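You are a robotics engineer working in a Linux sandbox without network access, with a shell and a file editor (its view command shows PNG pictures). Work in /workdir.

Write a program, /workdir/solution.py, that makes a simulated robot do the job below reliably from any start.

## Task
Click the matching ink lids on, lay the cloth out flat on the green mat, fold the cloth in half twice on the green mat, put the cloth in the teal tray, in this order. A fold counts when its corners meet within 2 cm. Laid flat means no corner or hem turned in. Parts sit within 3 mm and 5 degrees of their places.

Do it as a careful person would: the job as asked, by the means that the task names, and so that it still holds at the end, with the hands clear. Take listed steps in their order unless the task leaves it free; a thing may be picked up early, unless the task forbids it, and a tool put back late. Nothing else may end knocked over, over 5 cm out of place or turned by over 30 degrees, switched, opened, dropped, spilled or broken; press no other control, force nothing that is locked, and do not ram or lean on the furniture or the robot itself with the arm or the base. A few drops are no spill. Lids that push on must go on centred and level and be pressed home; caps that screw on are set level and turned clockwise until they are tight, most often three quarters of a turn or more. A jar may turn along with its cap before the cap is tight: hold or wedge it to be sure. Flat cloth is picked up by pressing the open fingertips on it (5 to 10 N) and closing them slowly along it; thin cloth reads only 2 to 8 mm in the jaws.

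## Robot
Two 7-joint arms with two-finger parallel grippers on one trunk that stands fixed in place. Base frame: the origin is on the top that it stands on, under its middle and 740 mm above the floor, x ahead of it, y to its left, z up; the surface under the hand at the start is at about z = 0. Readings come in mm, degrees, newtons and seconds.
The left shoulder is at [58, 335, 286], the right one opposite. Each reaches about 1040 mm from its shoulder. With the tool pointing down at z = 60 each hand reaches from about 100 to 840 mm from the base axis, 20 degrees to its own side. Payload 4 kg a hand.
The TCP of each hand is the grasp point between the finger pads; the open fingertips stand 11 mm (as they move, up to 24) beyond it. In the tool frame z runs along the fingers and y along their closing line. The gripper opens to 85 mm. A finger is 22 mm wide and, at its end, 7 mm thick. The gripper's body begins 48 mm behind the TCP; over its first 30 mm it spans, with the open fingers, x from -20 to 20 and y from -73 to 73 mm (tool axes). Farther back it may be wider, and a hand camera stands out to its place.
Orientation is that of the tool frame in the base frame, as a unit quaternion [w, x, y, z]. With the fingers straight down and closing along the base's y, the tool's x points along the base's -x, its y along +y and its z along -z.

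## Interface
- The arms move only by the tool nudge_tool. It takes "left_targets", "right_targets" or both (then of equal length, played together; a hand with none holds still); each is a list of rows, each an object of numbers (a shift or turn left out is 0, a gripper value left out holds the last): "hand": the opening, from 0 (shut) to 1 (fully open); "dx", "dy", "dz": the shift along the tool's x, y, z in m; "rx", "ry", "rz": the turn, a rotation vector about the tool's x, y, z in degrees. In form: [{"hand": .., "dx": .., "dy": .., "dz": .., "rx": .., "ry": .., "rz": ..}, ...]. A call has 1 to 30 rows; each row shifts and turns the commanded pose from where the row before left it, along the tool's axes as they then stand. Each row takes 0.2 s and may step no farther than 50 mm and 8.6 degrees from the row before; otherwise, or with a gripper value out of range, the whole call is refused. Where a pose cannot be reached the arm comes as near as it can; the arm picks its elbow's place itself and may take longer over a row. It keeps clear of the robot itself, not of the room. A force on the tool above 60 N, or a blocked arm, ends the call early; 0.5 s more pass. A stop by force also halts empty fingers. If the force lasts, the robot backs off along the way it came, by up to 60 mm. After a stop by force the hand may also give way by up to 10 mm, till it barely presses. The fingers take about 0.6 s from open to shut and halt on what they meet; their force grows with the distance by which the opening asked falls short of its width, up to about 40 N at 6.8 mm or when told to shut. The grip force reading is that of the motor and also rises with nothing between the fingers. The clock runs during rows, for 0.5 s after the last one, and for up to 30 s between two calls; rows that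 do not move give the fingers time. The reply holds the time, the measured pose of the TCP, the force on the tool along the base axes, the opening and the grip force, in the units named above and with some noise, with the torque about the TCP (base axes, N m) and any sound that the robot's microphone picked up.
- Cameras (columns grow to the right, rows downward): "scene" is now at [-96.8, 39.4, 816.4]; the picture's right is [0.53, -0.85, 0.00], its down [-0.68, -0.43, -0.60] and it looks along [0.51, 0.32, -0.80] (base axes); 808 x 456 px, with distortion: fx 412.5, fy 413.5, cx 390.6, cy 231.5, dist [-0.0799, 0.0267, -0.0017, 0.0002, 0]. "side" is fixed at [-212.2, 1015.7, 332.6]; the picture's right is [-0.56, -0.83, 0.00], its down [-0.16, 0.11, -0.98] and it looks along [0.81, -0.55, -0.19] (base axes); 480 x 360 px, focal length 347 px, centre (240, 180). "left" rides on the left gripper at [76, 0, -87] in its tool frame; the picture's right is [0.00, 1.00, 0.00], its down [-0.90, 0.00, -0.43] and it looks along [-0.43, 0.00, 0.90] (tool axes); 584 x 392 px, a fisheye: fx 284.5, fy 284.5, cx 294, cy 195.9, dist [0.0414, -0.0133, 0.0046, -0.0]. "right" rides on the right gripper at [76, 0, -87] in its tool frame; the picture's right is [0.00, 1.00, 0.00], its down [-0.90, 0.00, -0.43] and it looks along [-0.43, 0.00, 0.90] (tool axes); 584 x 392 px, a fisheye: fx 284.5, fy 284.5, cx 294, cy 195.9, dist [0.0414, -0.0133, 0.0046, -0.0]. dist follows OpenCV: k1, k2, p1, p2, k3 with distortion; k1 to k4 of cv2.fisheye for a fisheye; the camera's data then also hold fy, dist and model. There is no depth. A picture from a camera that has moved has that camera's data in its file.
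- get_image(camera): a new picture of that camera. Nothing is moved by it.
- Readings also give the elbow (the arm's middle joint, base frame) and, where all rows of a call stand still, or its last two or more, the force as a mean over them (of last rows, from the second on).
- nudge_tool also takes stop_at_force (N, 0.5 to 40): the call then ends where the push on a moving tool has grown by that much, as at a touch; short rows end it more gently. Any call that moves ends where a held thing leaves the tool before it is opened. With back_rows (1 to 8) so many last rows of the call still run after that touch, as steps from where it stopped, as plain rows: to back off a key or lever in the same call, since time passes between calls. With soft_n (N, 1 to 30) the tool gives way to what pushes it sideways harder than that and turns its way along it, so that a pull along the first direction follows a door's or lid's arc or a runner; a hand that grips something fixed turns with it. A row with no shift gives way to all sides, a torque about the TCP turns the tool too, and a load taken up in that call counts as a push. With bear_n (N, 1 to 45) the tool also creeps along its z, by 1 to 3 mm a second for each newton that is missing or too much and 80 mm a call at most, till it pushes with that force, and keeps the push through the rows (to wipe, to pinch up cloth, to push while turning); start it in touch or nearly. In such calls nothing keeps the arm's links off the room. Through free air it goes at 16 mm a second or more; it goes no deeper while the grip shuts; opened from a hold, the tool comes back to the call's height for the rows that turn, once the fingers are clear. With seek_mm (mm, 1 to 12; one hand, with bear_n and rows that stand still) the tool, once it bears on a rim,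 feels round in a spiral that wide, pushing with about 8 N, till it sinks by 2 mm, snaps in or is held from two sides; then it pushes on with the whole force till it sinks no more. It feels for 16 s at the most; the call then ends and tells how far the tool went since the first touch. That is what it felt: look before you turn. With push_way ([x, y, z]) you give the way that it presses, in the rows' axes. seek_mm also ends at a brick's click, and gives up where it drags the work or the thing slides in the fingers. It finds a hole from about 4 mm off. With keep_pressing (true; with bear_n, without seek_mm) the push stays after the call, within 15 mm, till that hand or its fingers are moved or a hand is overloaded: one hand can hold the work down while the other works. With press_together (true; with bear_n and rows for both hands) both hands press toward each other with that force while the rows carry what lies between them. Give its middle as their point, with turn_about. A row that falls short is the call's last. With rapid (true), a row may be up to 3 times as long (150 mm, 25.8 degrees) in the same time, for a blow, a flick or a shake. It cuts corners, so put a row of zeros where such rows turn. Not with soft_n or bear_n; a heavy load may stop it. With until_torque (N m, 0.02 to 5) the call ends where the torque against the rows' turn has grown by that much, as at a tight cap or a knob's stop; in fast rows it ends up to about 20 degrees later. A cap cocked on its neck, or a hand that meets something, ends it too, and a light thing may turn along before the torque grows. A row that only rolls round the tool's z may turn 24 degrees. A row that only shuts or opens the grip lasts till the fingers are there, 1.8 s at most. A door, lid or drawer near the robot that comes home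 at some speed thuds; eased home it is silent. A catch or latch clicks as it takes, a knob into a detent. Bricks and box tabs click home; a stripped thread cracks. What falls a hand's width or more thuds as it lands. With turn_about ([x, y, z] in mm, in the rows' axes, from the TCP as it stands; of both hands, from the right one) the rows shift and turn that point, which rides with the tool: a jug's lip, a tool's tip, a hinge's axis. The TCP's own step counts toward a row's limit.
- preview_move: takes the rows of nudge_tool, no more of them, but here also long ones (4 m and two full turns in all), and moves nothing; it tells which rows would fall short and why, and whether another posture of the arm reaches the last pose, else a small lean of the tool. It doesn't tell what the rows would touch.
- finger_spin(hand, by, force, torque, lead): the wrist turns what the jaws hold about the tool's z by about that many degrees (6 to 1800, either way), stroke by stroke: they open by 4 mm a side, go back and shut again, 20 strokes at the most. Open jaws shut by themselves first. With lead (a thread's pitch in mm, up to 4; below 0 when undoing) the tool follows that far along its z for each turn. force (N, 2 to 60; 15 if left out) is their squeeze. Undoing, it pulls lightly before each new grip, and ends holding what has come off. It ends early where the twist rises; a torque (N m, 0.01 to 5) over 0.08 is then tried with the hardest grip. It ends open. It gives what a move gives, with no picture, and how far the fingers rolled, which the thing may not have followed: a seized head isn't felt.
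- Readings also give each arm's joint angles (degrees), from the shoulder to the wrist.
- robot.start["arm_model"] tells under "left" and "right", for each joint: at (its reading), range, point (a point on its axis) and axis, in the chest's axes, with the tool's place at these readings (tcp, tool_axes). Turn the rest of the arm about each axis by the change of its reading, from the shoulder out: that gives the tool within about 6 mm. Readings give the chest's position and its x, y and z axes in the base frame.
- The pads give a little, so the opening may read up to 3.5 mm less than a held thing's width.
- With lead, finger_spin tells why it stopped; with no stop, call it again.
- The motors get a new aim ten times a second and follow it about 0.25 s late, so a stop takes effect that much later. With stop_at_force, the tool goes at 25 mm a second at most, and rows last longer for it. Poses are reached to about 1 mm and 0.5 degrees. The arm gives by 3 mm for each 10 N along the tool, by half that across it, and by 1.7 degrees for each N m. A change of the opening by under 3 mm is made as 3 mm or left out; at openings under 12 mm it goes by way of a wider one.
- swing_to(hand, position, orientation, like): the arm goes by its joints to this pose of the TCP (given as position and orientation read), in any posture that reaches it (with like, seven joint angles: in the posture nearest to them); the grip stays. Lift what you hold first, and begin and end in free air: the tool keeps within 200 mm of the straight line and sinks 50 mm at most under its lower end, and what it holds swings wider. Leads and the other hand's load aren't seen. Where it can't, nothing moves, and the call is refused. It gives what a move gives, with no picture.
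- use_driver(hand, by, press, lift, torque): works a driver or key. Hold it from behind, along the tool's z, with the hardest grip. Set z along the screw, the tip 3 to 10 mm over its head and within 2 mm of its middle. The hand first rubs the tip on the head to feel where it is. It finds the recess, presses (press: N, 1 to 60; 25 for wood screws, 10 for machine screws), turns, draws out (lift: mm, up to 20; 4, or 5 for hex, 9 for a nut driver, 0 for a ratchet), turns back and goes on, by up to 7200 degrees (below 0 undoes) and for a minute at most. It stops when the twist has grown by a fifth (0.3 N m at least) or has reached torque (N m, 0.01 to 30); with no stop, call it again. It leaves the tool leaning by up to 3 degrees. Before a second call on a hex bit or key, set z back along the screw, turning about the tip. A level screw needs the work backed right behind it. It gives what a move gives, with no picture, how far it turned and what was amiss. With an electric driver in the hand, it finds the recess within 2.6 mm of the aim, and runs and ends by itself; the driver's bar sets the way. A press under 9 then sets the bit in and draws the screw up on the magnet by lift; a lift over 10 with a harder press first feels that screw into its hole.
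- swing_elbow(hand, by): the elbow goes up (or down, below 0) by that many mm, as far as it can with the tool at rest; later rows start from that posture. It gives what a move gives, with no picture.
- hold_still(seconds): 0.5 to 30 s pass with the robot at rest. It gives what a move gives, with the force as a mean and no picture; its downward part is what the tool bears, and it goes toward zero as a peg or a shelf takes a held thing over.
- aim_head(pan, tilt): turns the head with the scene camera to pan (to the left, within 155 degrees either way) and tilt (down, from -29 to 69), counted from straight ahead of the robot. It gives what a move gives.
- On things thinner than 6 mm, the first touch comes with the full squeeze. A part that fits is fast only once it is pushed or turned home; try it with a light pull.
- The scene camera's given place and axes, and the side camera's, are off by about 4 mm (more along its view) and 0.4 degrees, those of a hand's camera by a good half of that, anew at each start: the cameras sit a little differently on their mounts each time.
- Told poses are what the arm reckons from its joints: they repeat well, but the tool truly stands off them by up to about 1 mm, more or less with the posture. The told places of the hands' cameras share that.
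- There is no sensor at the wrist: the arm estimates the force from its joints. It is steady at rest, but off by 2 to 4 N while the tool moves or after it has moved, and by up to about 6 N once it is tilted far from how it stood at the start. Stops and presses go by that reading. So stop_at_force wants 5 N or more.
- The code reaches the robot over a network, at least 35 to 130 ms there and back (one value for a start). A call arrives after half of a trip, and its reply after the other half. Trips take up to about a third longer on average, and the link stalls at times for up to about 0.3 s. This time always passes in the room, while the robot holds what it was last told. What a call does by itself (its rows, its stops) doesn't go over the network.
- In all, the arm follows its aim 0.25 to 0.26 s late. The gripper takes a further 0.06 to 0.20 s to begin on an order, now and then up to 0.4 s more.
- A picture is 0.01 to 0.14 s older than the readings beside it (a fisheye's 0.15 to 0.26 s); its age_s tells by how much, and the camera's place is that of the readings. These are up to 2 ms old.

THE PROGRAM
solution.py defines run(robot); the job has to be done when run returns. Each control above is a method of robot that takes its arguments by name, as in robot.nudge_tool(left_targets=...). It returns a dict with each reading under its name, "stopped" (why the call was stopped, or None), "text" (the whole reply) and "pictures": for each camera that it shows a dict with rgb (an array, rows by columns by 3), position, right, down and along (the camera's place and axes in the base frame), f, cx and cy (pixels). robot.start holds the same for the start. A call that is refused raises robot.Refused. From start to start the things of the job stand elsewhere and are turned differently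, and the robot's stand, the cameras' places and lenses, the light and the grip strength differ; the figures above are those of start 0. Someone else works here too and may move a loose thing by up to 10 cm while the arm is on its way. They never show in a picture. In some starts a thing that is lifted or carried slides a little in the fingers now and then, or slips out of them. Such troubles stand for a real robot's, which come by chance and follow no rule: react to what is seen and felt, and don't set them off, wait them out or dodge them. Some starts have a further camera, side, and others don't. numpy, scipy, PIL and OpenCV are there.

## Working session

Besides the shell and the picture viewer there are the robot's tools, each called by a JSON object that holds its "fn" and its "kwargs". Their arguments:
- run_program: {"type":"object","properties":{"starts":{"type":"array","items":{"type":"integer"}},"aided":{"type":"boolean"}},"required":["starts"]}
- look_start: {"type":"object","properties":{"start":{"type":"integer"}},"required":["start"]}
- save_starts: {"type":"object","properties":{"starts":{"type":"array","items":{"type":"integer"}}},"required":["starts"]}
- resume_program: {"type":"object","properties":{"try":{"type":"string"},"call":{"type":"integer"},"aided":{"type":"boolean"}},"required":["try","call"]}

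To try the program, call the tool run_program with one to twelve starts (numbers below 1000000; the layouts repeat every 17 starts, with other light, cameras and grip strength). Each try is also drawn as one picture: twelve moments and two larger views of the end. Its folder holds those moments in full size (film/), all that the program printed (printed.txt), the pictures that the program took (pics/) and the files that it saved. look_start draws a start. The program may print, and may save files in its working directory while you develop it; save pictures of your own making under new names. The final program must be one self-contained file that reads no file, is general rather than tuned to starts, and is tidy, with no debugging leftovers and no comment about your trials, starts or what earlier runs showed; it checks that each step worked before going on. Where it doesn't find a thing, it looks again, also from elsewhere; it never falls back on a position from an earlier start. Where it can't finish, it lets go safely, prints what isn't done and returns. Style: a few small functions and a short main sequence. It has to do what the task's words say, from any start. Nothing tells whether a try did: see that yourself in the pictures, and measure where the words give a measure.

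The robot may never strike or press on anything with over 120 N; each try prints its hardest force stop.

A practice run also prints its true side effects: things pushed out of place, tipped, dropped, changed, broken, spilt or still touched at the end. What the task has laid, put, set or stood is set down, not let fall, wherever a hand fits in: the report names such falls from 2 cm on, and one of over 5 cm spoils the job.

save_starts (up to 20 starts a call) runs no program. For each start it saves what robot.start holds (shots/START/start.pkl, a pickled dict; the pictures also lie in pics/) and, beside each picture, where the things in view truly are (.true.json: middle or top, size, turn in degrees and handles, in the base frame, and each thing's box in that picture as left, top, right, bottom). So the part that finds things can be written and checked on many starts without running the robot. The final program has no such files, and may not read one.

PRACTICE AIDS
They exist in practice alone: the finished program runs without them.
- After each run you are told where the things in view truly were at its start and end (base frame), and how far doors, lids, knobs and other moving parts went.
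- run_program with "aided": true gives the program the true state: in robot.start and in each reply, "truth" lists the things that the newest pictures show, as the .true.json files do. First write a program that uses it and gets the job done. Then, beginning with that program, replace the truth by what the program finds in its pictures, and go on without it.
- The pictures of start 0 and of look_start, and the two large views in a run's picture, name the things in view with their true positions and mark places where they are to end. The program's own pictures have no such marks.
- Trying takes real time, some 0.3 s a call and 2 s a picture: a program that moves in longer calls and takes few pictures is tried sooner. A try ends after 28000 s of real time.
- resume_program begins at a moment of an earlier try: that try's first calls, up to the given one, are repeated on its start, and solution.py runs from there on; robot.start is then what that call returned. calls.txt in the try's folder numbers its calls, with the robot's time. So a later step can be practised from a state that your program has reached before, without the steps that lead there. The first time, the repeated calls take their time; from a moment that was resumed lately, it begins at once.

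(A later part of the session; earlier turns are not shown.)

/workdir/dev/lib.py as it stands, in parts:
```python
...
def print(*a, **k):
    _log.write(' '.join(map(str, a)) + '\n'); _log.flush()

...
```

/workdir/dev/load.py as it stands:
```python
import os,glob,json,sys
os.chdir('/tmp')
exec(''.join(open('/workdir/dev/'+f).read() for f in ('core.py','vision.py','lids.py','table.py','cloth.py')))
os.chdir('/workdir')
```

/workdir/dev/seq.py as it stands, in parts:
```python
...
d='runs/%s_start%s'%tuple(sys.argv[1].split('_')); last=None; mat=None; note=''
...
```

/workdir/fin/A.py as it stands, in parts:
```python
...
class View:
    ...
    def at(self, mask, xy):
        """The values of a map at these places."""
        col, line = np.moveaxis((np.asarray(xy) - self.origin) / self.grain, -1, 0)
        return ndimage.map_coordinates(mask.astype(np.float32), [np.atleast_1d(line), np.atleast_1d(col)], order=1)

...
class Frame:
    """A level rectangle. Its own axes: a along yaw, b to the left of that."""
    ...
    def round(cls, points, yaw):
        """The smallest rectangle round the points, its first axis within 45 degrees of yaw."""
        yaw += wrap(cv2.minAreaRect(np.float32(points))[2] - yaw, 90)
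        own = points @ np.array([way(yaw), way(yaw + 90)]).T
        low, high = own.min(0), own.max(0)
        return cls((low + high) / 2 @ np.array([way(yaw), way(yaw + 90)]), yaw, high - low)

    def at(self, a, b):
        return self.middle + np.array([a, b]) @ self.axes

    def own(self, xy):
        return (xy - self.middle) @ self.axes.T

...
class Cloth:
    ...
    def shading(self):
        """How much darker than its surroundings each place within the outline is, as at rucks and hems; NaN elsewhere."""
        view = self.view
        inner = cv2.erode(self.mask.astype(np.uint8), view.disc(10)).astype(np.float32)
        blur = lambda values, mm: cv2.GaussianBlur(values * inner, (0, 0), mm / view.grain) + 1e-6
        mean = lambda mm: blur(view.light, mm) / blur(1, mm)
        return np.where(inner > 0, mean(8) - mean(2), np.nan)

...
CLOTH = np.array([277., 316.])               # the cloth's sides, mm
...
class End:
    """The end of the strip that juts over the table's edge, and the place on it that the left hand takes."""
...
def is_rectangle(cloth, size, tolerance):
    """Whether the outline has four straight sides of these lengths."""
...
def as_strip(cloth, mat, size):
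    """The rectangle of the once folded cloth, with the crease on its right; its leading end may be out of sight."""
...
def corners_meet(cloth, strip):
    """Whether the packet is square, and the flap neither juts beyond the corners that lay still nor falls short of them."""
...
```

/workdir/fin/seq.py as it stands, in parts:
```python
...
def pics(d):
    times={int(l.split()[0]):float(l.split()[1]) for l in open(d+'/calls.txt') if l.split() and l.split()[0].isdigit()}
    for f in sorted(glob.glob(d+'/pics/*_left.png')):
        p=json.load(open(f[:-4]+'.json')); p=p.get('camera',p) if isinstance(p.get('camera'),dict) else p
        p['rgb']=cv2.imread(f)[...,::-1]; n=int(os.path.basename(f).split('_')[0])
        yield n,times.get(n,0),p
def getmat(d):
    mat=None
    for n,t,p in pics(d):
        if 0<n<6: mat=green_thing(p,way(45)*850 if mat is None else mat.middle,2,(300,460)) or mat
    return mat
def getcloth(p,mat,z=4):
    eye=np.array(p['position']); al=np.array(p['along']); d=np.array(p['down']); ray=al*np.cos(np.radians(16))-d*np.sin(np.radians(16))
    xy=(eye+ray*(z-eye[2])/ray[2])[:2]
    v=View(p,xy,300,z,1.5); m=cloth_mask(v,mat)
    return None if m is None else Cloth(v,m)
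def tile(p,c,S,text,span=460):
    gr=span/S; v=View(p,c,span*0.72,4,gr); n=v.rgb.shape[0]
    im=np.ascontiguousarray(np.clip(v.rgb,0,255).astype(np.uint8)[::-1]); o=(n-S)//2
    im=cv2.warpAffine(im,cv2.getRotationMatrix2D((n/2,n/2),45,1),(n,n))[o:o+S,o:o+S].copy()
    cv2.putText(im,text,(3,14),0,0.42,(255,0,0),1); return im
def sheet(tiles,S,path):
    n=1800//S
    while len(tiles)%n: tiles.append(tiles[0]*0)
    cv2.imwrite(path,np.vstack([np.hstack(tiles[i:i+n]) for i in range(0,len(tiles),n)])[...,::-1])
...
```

View /tmp/a.png

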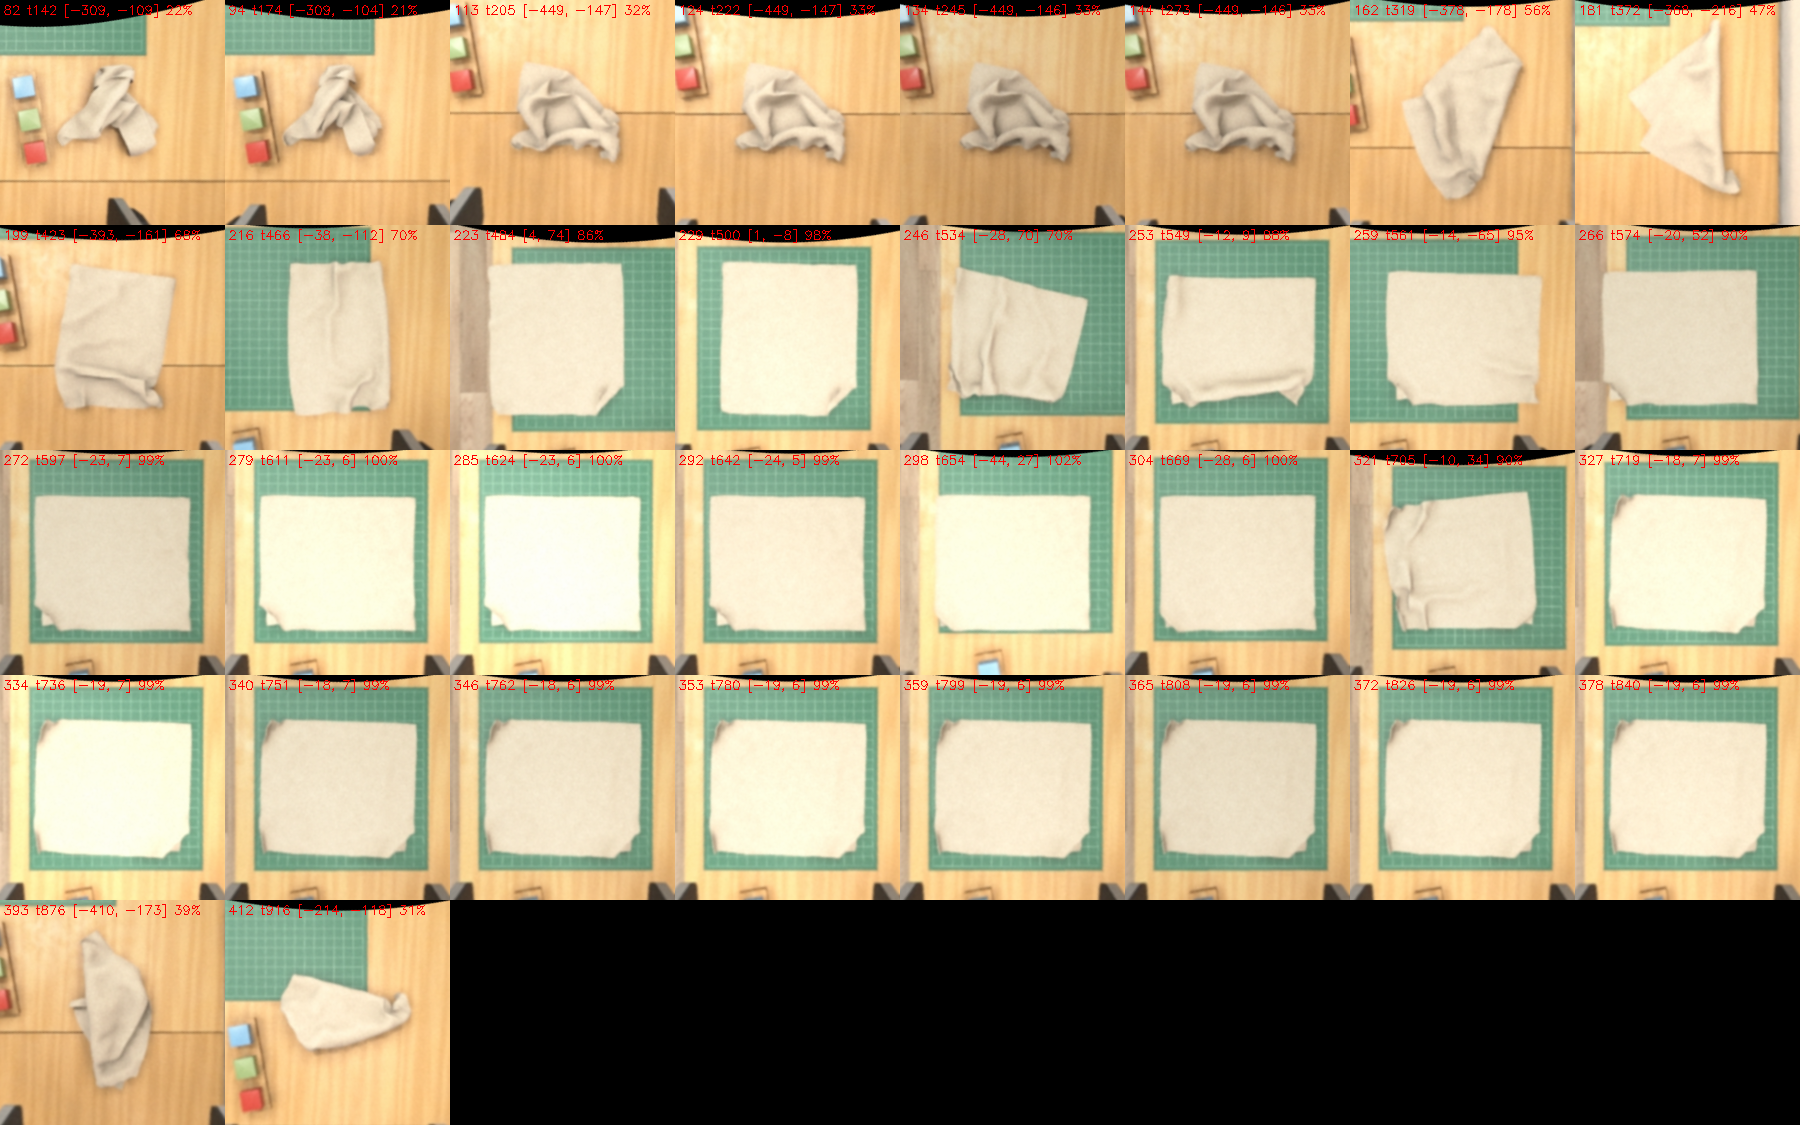

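View /tmp/b.png

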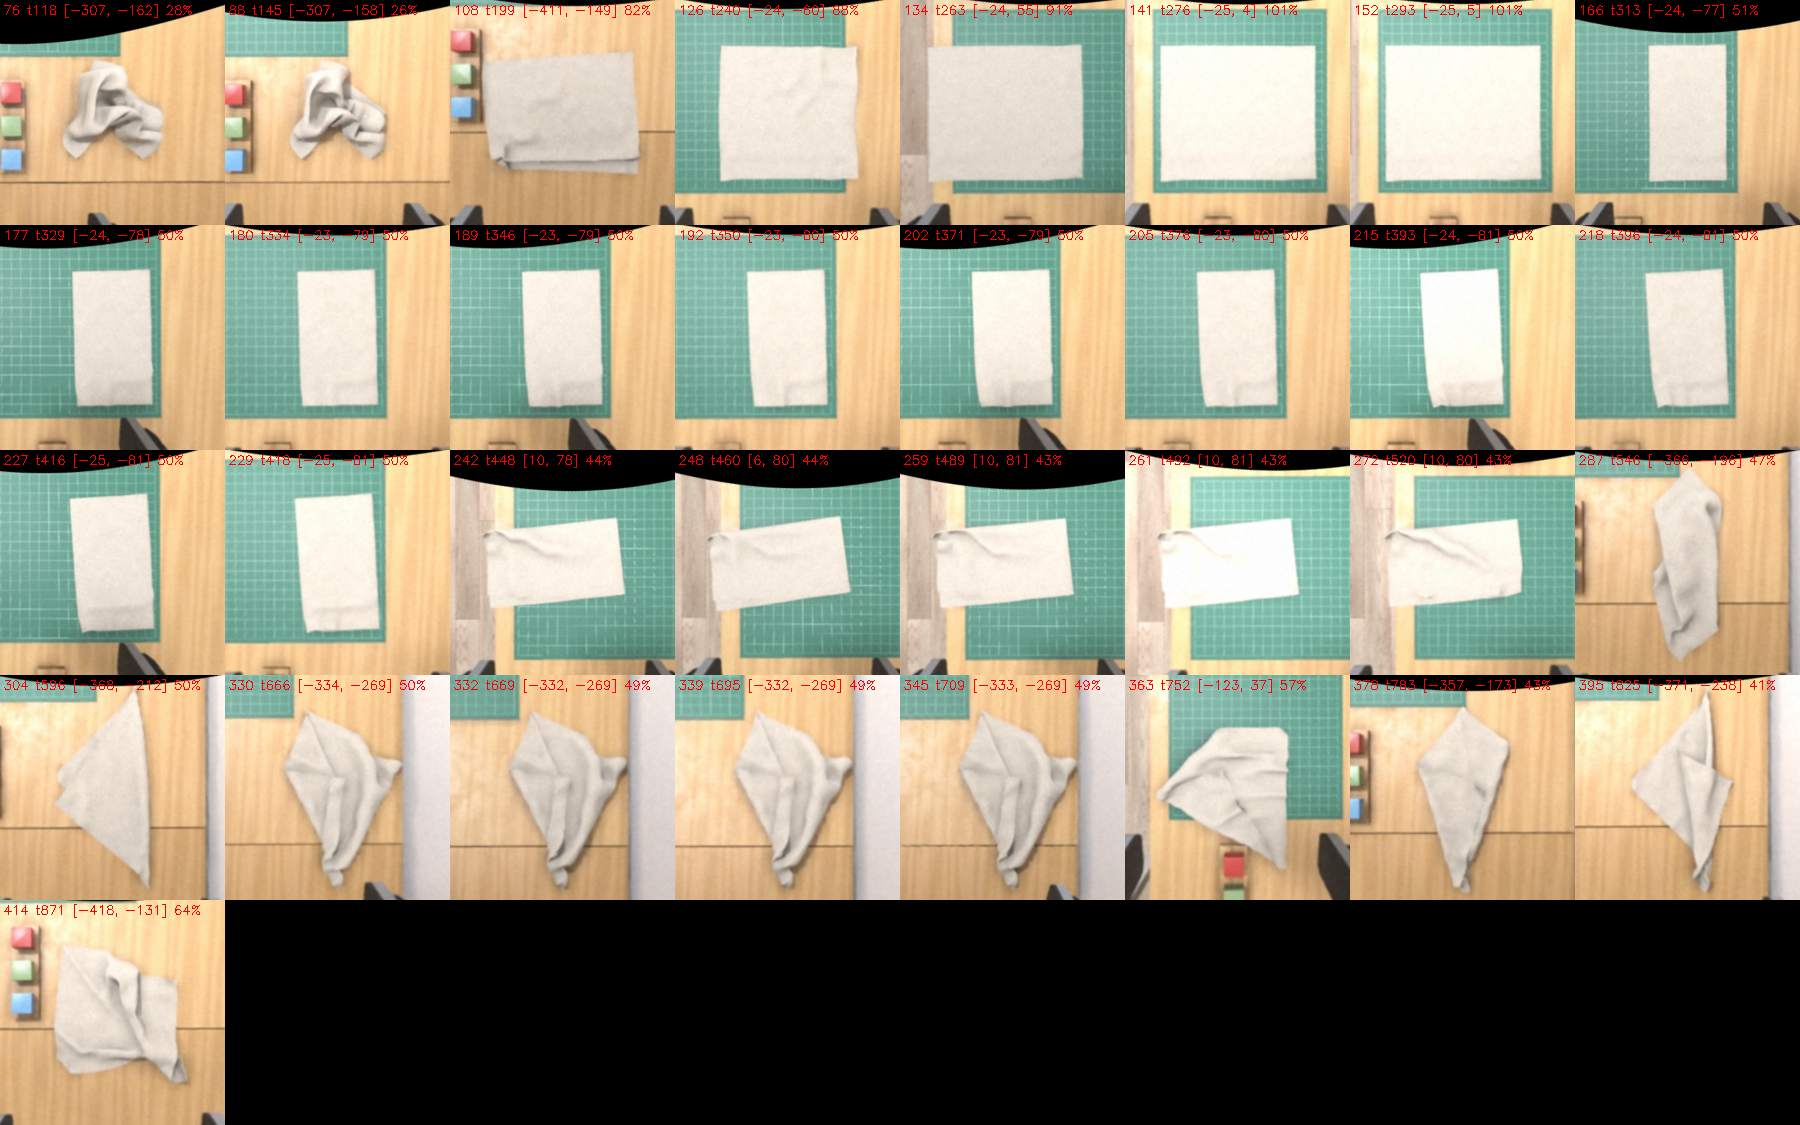

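View /tmp/c.png

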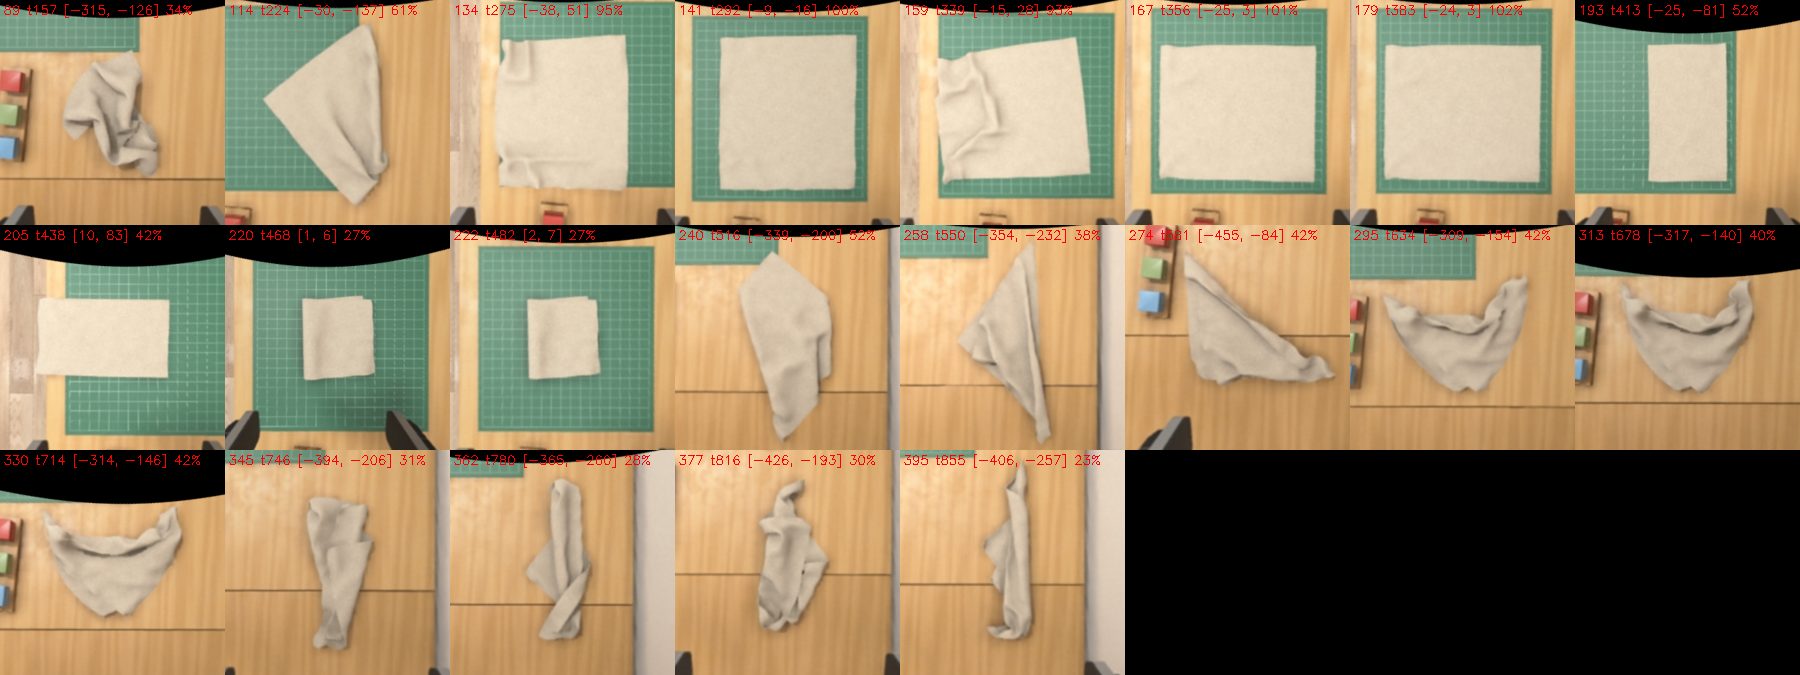

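View /tmp/d.png

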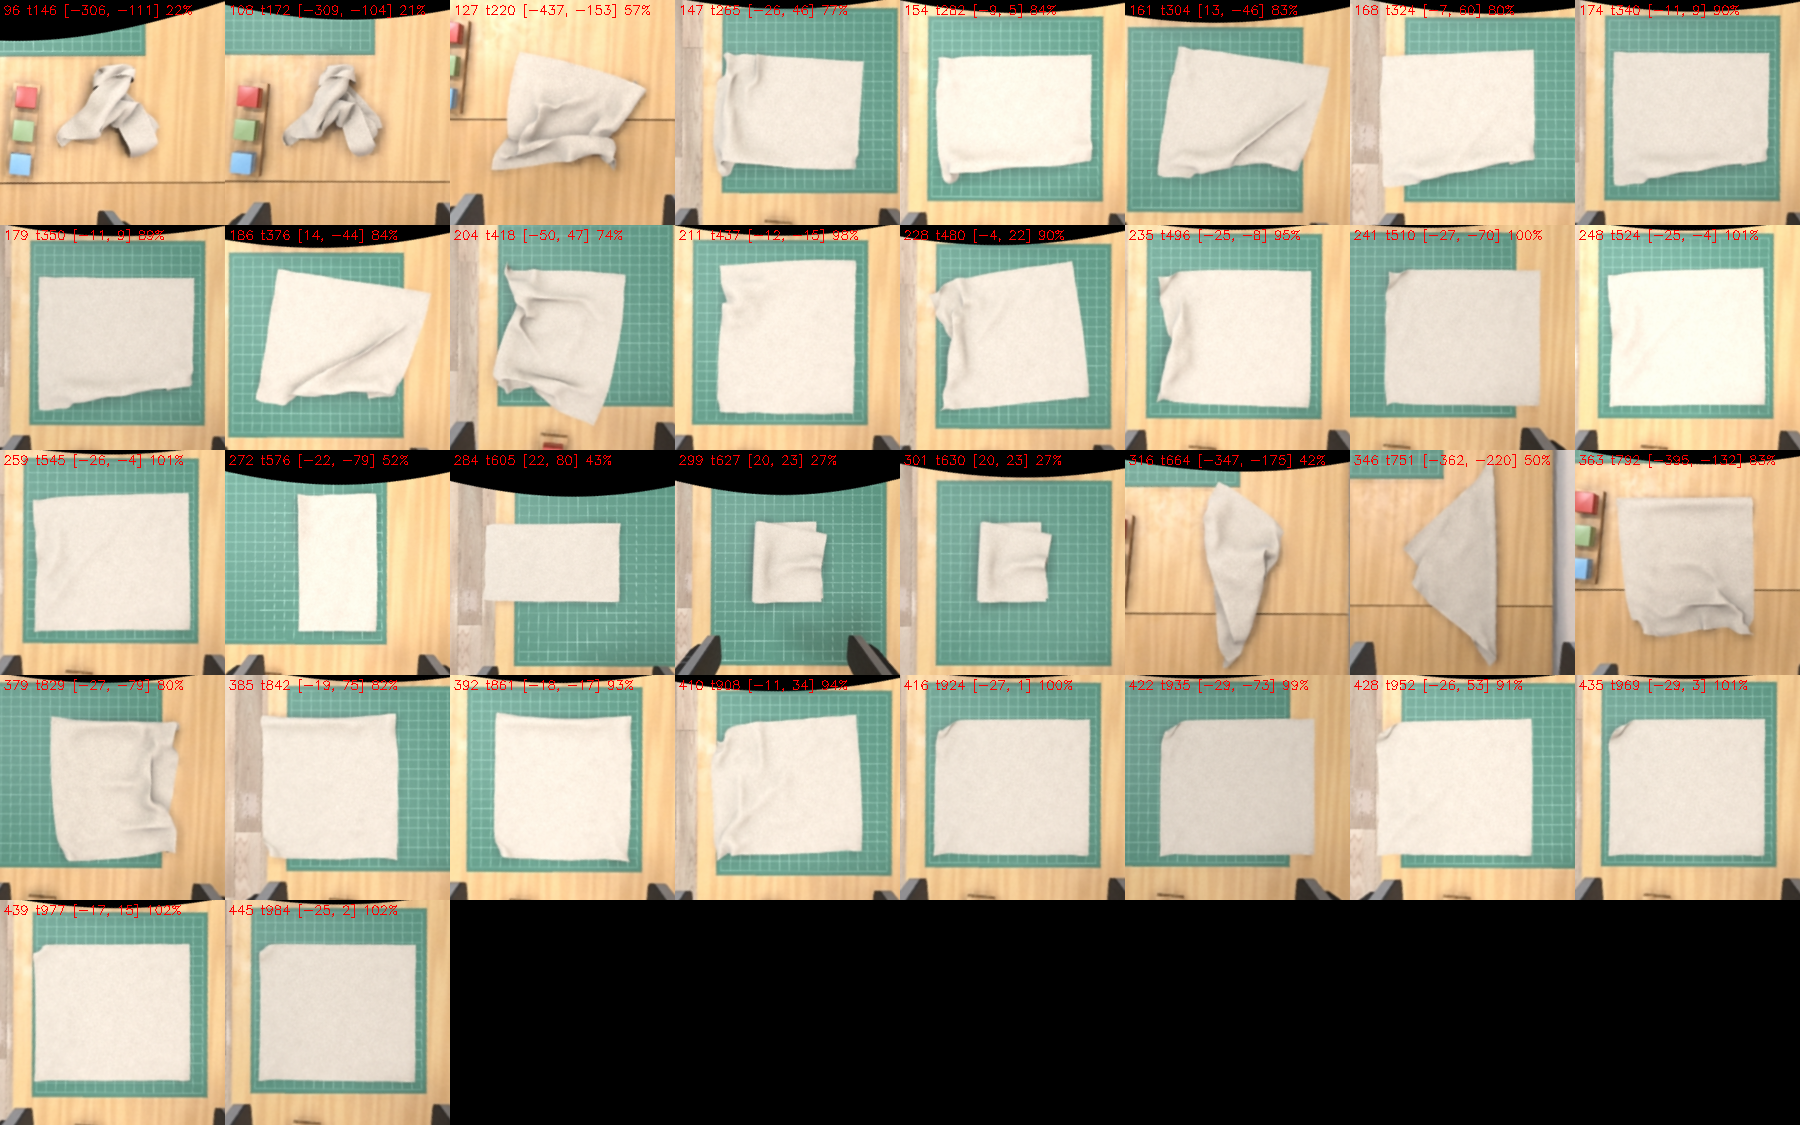

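```bash
cd /workdir; cat > fin/pk.py <<'E'
import sys
RUN=sys.argv[1]; __name__='x'
exec(open('/workdir/fin/seq.py').read())
from multiprocessing import Pool
def one(d):
    mat=getmat(d); out=[]; P=[(n,p) for n,t,p in pics(d)]; tiles=[]
    for i,(n,p) in enumerate(P):
        if n>100 and abs(p['position'][2]-330)<6:
            n0,p0=P[i-1]; c0=getcloth(p0,mat,6); c=getcloth(p,mat,8)
            if not(c and c0): continue
            try: s=as_strip(c0,mat,CLOTH/(1,2))
            except Misfold: continue
            inward=lambda xy: s.size/2+s.own(xy)*(1,-1)
            o=inward(c.outline); places=inward(c.view.xy); sh=c.shading()
            bey=np.maximum(-o[np.linalg.norm(o,axis=1)<40].min(0,initial=40),0)
            lines=[np.nanmax(sh[(places.min(2)>13)&(places<far).all(2)],initial=0) for far in (70,s.size/(2,1)-30)]
            e=End(mat,s,219); seen=Frame.round(c0.outline,s.yaw)
            out.append(f'{d[5:]} {n} yaw{s.yaw-mat.yaw:.1f} hem{mat.own(e.hem).round()} seen{seen.size.round()} bey{bey.round(1)} lines{np.round(lines,3)} rect{is_rectangle(c,s.size/(2,1),22)} size{Frame.round(c.outline,mat.yaw).size.round()} ok{corners_meet(c,s)}')
            tiles+=[tile(p0,s.middle,300,d[5:],330),tile(p,s.at(-69,0),300,str(n),220)]
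    return out,tiles
with Pool(2) as pool: res=pool.map(one,sorted(glob.glob(f'runs/{RUN}_start*')))
print('\n'.join(l for o,t in res for l in o)); sheet([x for o,t in res for x in t],300,'/tmp/a.png')
E
sed -i 's/^RUN=sys.argv\[1\]; __name__=.x.$/RUN=sys.argv[1]/; s#^exec(open(.\/workdir\/fin\/seq.py.).read())#exec(open("/workdir/fin/seq.py").read().split("if __name__")[0])#' fin/pk.py; python3 fin/pk.py 131; ls runs/131_start79/pics | grep left.png | tr '\n' ' ' | sed 's/_left.png//g'; echo; awk '{printf "%s:%s%s ", $1,$2,($4=="get_image"?"P":($4=="nudge_tool"?"":"S"))}' runs/131_start79/calls.txt | cut -c900-2900
```

```text
131_start73 196 yaw90.6 hem[  8. 239.] seen[238. 159.] bey[0.2 1.8] lines[0.02  0.028] rectTrue size[162. 139.] okTrue
131_start74 245 yaw93.1 hem[  5. 237.] seen[241. 158.] bey[2.3 0. ] lines[0.013 0.023] rectTrue size[162. 140.] okTrue
131_start76 219 yaw89.1 hem[ 14. 245.] seen[231. 160.] bey[1.2 2.7] lines[0.011 0.031] rectTrue size[164. 140.] okTrue
131_start77 203 yaw92.2 hem[  2. 237.] seen[241. 160.] bey[1.7 0. ] lines[0.016 0.029] rectTrue size[163. 142.] okTrue
131_start78 258 yaw91.9 hem[ -7. 249.] seen[229. 162.] bey[3.9 1.5] lines[0.013 0.017] rectTrue size[161. 144.] okTrue
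131_start80 220 yaw89.0 hem[ -3. 246.] seen[232. 161.] bey[38.5  8.4] lines[0.023 0.043] rectTrue size[167. 146.] okFalse
131_start81 299 yaw90.0 hem[  7. 242.] seen[234. 161.] bey[13.5  3.1] lines[0.055 0.055] rectFalse size[169. 148.] okFalse
131_start81 494 yaw89.0 hem[ -1. 254.] seen[223. 160.] bey[12.1  1.3] lines[0.002 0.031] rectTrue size[168. 143.] okFalse
131_start82 188 yaw90.0 hem[ 11. 243.] seen[234. 160.] bey[2.2 0. ] lines[0.014 0.028] rectTrue size[163. 141.] okTrue
131_start83 208 yaw88.9 hem[  8. 243.] seen[233. 160.] bey[0.8 0.9] lines[0.018 0.051] rectTrue size[163. 141.] okTrue
131_start84 242 yaw91.6 hem[  7. 238.] seen[239. 162.] bey[4.  5.1] lines[0.019 0.026] rectTrue size[165. 146.] okTrue
000 003 005 010 018 031 034 041 054 057 064 076 088 108 126 134 141 152 166 177 180 189 192 202 205 215 218 227 229 242 248 259 261 272 287 304 323 325 327 330 332 339 345 363 378 395 412 414 431 437 443 450 456 462 469 475 
7:198.7 108:198.8P 109:202.8 110:204.0 111:206.4 112:207.7 113:211.4 114:211.5P 115:214.3 116:216.7 117:218.9 118:221.3 119:223.6 120:226.1 121:228.1 122:230.5 123:233.3 124:233.4P 125:237.5 126:239.8 127:247.7 128:248.7 129:249.9 130:253.9 131:258.6 132:259.9 133:262.1 134:263.3S 135:267.1 136:267.2P 137:269.6 138:271.4 139:272.6 140:275.0 141:276.0 142:277.0 143:278.4 144:280.4 145:282.4 146:282.5P 147:284.4 148:284.5P 149:287.1 150:288.9 151:290.1 152:292.9 153:293.9 154:295.2 155:297.2 156:299.2 157:299.3P 158:301.3 159:301.4P 160:304.0 161:305.8 162:307.0 163:309.6 164:310.4 165:311.4 166:312.7 167:314.7 168:316.8 169:316.9P 170:318.8 171:318.9P 172:321.5 173:323.3 174:324.5 175:327.5 176:328.3 177:329.3 178:330.1 179:332.1 180:334.1 181:334.2P 182:336.2 183:336.3P 184:338.9 185:340.7 186:341.9 187:344.2 188:345.3 189:346.1 190:348.1 191:350.1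 192:350.2P 193:352.2 194:352.3P 195:354.8 196:356.6 197:357.8 198:360.4 199:361.4 200:367.2 201:368.6 202:370.6 203:372.4S 204:375.8 205:375.9P 206:378.1 207:379.3 208:380.7 209:381.8 210:384.0 211:384.1P 212:387.4 213:389.2 214:390.4 215:392.6 216:393.7 217:395.1 218:396.4 219:398.5 220:401.9 221:402.0P 222:403.8 223:403.9P 224:406.3 225:407.7 226:414.9 227:416.0 228:417.2 229:418.4 230:419.6 231:420.4 232:422.6 233:422.7P 234:425.1 235:426.5 236:434.1 237:435.1 238:437.1 239:439.9 240:444.7 241:445.7 242:448.0 243:451.7 244:452.5 245:454.4 246:457.0 247:457.1P 248:459.9 249:462.7 250:470.7 251:471.7 252:473.2 253:476.2 254:477.8 255:482.0 256:483.0 257:484.7 258:488.6 259:489.4 260:490.8 261:491.8 262:494.6 263:494.8P 264:497.5 265:499.5 266:507.3 267:508.3 268:509.7 269:513.2 270:514.8 271:516.3 272:519.5 273:520.5 274:527.1 275:531.1 276:532.5 277:533.5 278:534.5 279:536.9 280:537.0P 281:538.6 282:538.7P 283:542.2 284:542.4P 285:543.7S 286:546.3 287:546.4P 288:549.0 289:549.1P 290:553.9 291:556.0 292:556.8 293:558.8S 294:560.1 295:560.2P 296:563.1 297:564.4 298:565.2 299:566.6S 300:567.4 301:567.5P 302:569.9 303:573.6 
```

View /tmp/a.png

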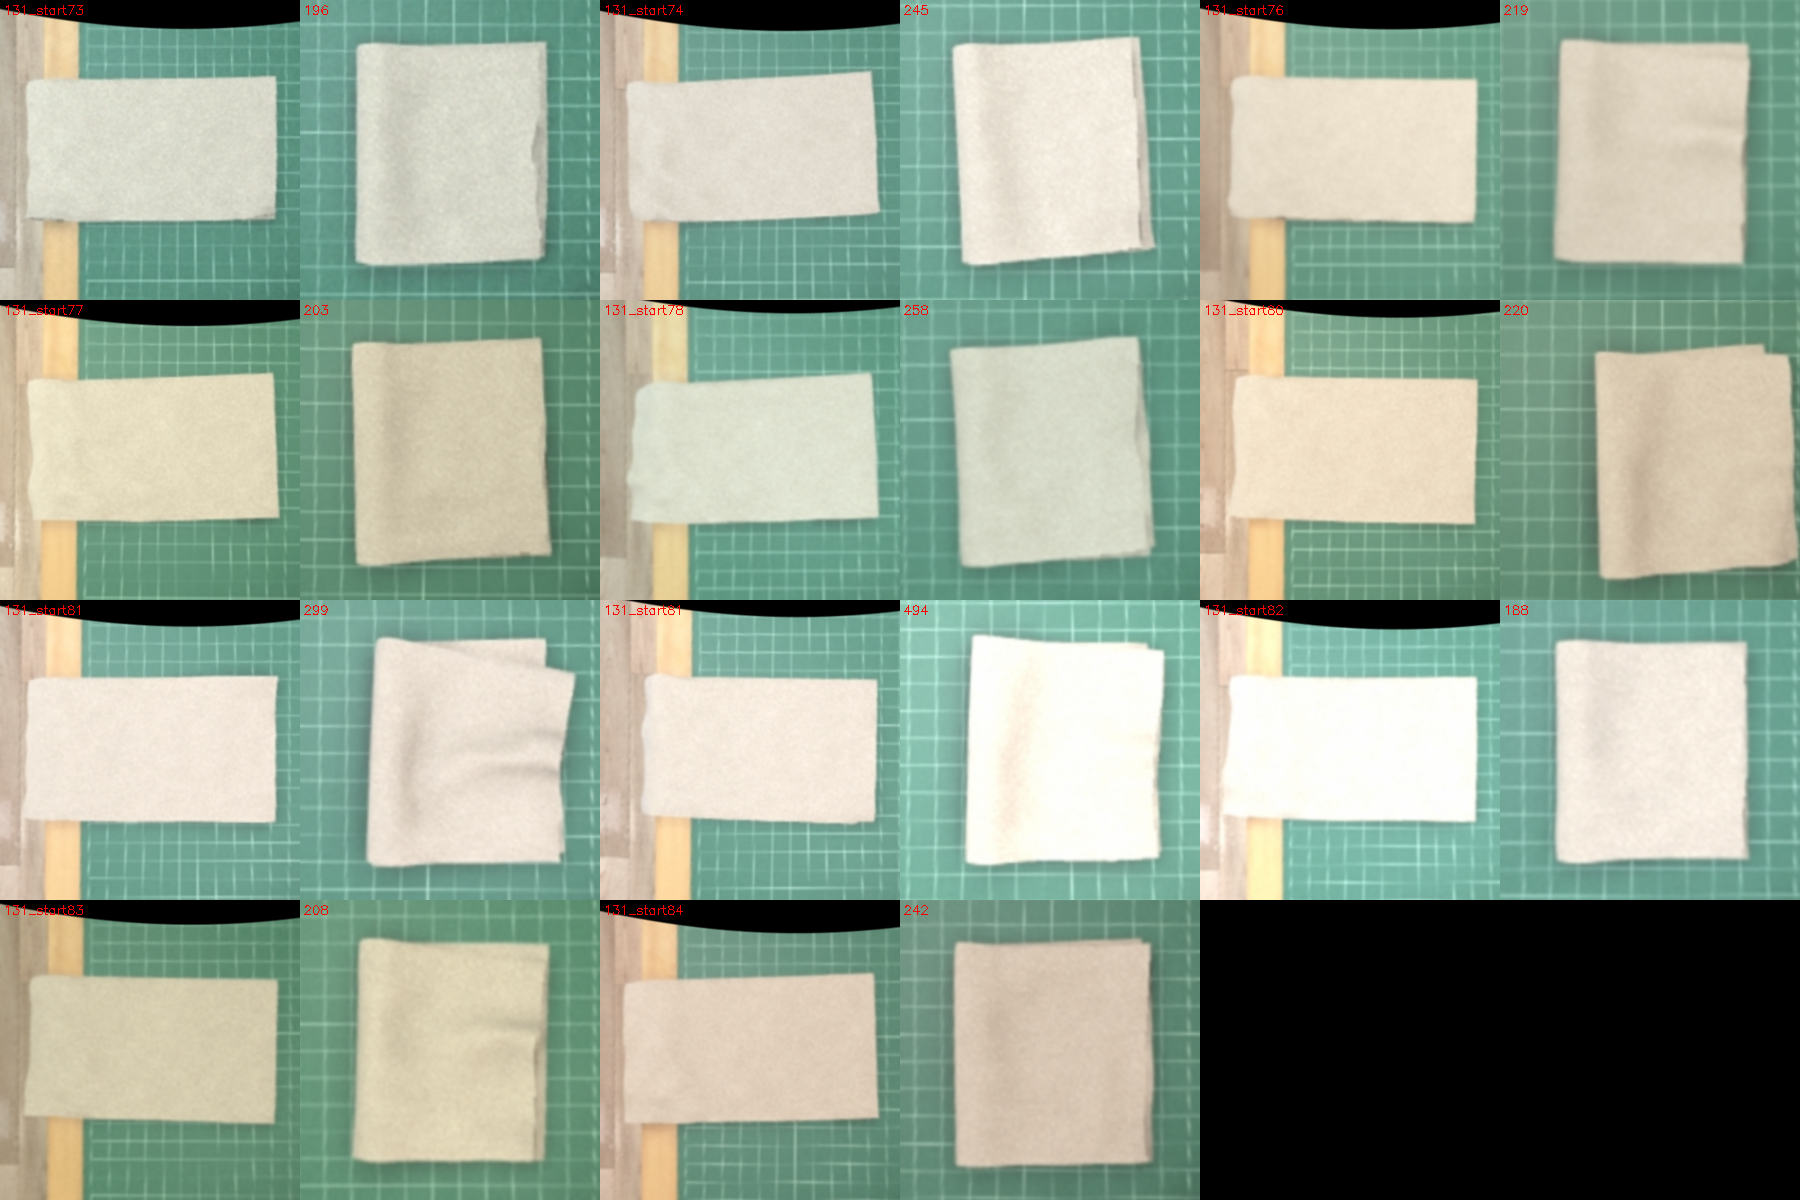

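```bash
cd /workdir; python3 - <<'E'
import glob,re
for d in sorted(glob.glob('runs/127_start*')+glob.glob('runs/128_start*')+glob.glob('runs/130_start*')):
    Ls=open(d+'/log.txt').read().split('\n'); out=''
    for i,l in enumerate(Ls):
        if l.startswith('NOTE strip') and '180' in l[:20].replace('179','180').replace('181','180').replace('182','180').replace('178','180'):
            seg=Ls[i+1:i+16]; ns=[x for x in seg if re.match(r'NOTE \[',x)]; g=[x for x in seg if x.startswith('GRIP')]
            cl=[x for x in seg if ' n=8 ' in x]
            if ns and g and not any(x.startswith('RUB') for x in seg[:3]):
                f,a=re.findall(r'\[.*?\]',ns[0]); f=eval(f); a=eval(a)
                pre=[x for x in seg if re.search(r'n=\d+ p=',x)]
                k=seg.index(ns[0]); p=eval(re.search(r'p=(\[.*?\])',seg[k-1] if 'p=' in seg[k-1] else seg[k-2]).group(1))
                k0=[x for x in pre][1]; f0=eval(re.search(r'F=(\[.*?\])',k0).group(1))
                gf=re.findall(r'gf=(\S+)',[x for x in seg[:seg.index(g[0])] if 'gf=' in x][-1])[0]
                out+=f' | dF{f[2]-f0[2]:.0f} dz{p[2]-a[2]:.1f} roll{a[5]:.0f} g{g[0][5:]} gf{gf}'
    if out: print(d[5:],out)
E
sed -n '/STAGE STRIP/,/STAGE REJ/p' runs/130_start66/log.txt | grep -v "resync\|picture" | sed -n '1,16p' | cut -c1-200; python3 fin/seq.py 131_79 300 420 300 /tmp/a.png
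```

```text
127_start34  | dF9 dz4.0 roll-2 g3.1 gf5.1
127_start35  | dF8 dz4.7 roll-2 g3.2 gf2.9
127_start36  | dF8 dz4.6 roll-2 g2.9 gf8.8
127_start38  | dF8 dz5.3 roll-2 g2.4 gf25.0
127_start39  | dF10 dz4.5 roll-2 g2.8 gf5.1
127_start40  | dF11 dz4.7 roll-2 g2.3 gf37.5
127_start41  | dF8 dz4.5 roll-2 g2.9 gf10.6
127_start42  | dF8 dz4.8 roll-2 g2.9 gf9.5
127_start44  | dF9 dz4.3 roll-2 g2.8 gf5.8
127_start45  | dF6 dz4.8 roll-2 g2.4 gf8.3
127_start46  | dF10 dz4.7 roll-2 g2.8 gf8.6
128_start48  | dF9 dz4.6 roll-2 g2.9 gf5.3
128_start49  | dF10 dz4.8 roll-2 g1.9 gf6.9
128_start50  | dF8 dz4.6 roll-2 g2.9 gf4.8
128_start51  | dF8 dz4.8 roll-2 g2.8 gf8.0
128_start52  | dF7 dz3.7 roll-2 g2.8 gf6.0
128_start53  | dF7 dz4.6 roll-2 g2.9 gf5.8
128_start55  | dF10 dz5.0 roll-2 g2.8 gf7.4
128_start56  | dF8 dz5.2 roll-2 g2.4 gf7.5
128_start60  | dF9 dz4.8 roll-2 g2.8 gf12.9
128_start61  | dF7 dz4.7 roll-2 g2.9 gf3.6
128_start62  | dF9 dz4.8 roll-2 g2.9 gf5.9
130_start57  | dF9 dz4.6 roll-2 g2.9 gf8.2
130_start58  | dF9 dz4.5 roll-2 g2.8 gf9.4
130_start64  | dF7 dz4.4 roll-2 g0.8 gf0.2 | dF9 dz4.8 roll-1 g1.3 gf0.5 | dF8 dz4.6 roll-2 g2.3 gf35.7
130_start65  | dF10 dz4.5 roll-2 g0.0 gf20.5 | dF9 dz4.7 roll-1 g2.9 gf4.7
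130_start66  | dF6 dz3.8 roll-2 g0.0 gf8.4 | dF8 dz4.1 roll-1 g1.7 gf0.3 | dF6 dz3.7 roll-2 g0.0 gf14.3 | dF7 dz3.9 roll-2 g7.6 gf37.0 | dF7 dz4.4 roll-1 g5.9 gf23.8 | dF7 dz4.3 roll-1 g0.0 gf0.1
130_start67  | dF10 dz5.3 roll-1 g2.8 gf6.6
130_start68  | dF7 dz4.7 roll-2 g2.8 gf10.2
130_start69  | dF6 dz4.1 roll-2 g2.9 gf5.4
130_start70  | dF7 dz4.8 roll-2 g2.8 gf5.7
130_start72  | dF8 dz4.6 roll-2 g2.8 gf5.7
STAGE STRIP [[-169, -153, 10], [-168, -151, 3], [148, -148, 3], [144, -151, 8]] pairs [7.0, 7.0] all 318 open 0.5
NOTE strip 180.2 [316.0, 138.5] -308.8
NOTE ruck 6.8467054 4.7897773
[194] t=403.5 l n=9 p=[543.2, 348.1, 61.9, 45.3, -0.9, -2.2] F=[-0.1, 1.3, 0.9] w=46.5 gf=0.1 
[195] t=405.3 l n=6 p=[546.4, 351.2, 36.2, 45.3, -0.8, -2.2] F=[-0.9, 2.9, 0.7] w=46.5 gf=0.1 
[196] t=406.6 l n=3 p=[546.2, 350.4, 23.8, 45.3, -0.7, -2.3] F=[-1.6, 2.6, 6.9] w=46.5 gf=0.8 
NOTE [-1.6, 2.6, 6.9] [546.2, 351.8, 20.0, 45.2, 0.0, -2.0]
[197] t=409.0 l n=9 p=[559.0, 338.3, 28.6, 45.5, -0.8, -15.2] F=[-0.5, 0.7, -0.3] w=0.0 gf=9.2 
[198] t=410.8 l n=2 p=[558.3, 338.7, 27.2, 45.5, -0.9, -15.3] F=[0.2, 3.1, 0.5] w=0.0 gf=8.4 
GRIP 0.0
[199] t=412.1 l n=1 p=[558.3, 338.4, 29.5, 45.5, -1.0, -15.4] F=[0.5, -0.1, 3.0] w=20.1 gf=0.1 
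[200] t=414.1 l n=7 p=[553.6, 345.5, 116.8, 45.5, -0.9, -15.5] F=[1.1, 0.5, -0.9] w=20.1 gf=0.1 
[201] t=416.2 l n=7 p=[549.1, 461.7, 299.5, 45.2, 9.2, 0.0] F=[-0.1, 2.3, -0.6] w=84.8 gf=0.1 r n=7 p=[330.2, -200.4, 244.2, 19.9, 0.1, -0.0] F=[1.2, 1.0, 1.5] w=85.1 gf=0.0 
   cloth [-12.1, -87.7] 50 False [[-167.0, -154.3], [138.5, -154.3], [145.9, -19.5], [-163.8, -17.4]]
[203] t=418.4 l n=6 p=[651.1, 354.5, 401.8, 45.2, 9.3, -0.0] F=[-0.2, 2.9, -0.7] w=84.8 gf=0.1 r n=6 p=[330.2, -200.4, 244.2, 20.0, 0.1, 0.1] F=[1.2, 0.9, 1.4] w=85.1 gf=0.1 
   cloth [-10.0, -87.6] 50 True [[-164.8, -153.5], [141.7, -152.4], [147.0, -15.6], [-162.7, -17.7]]
```

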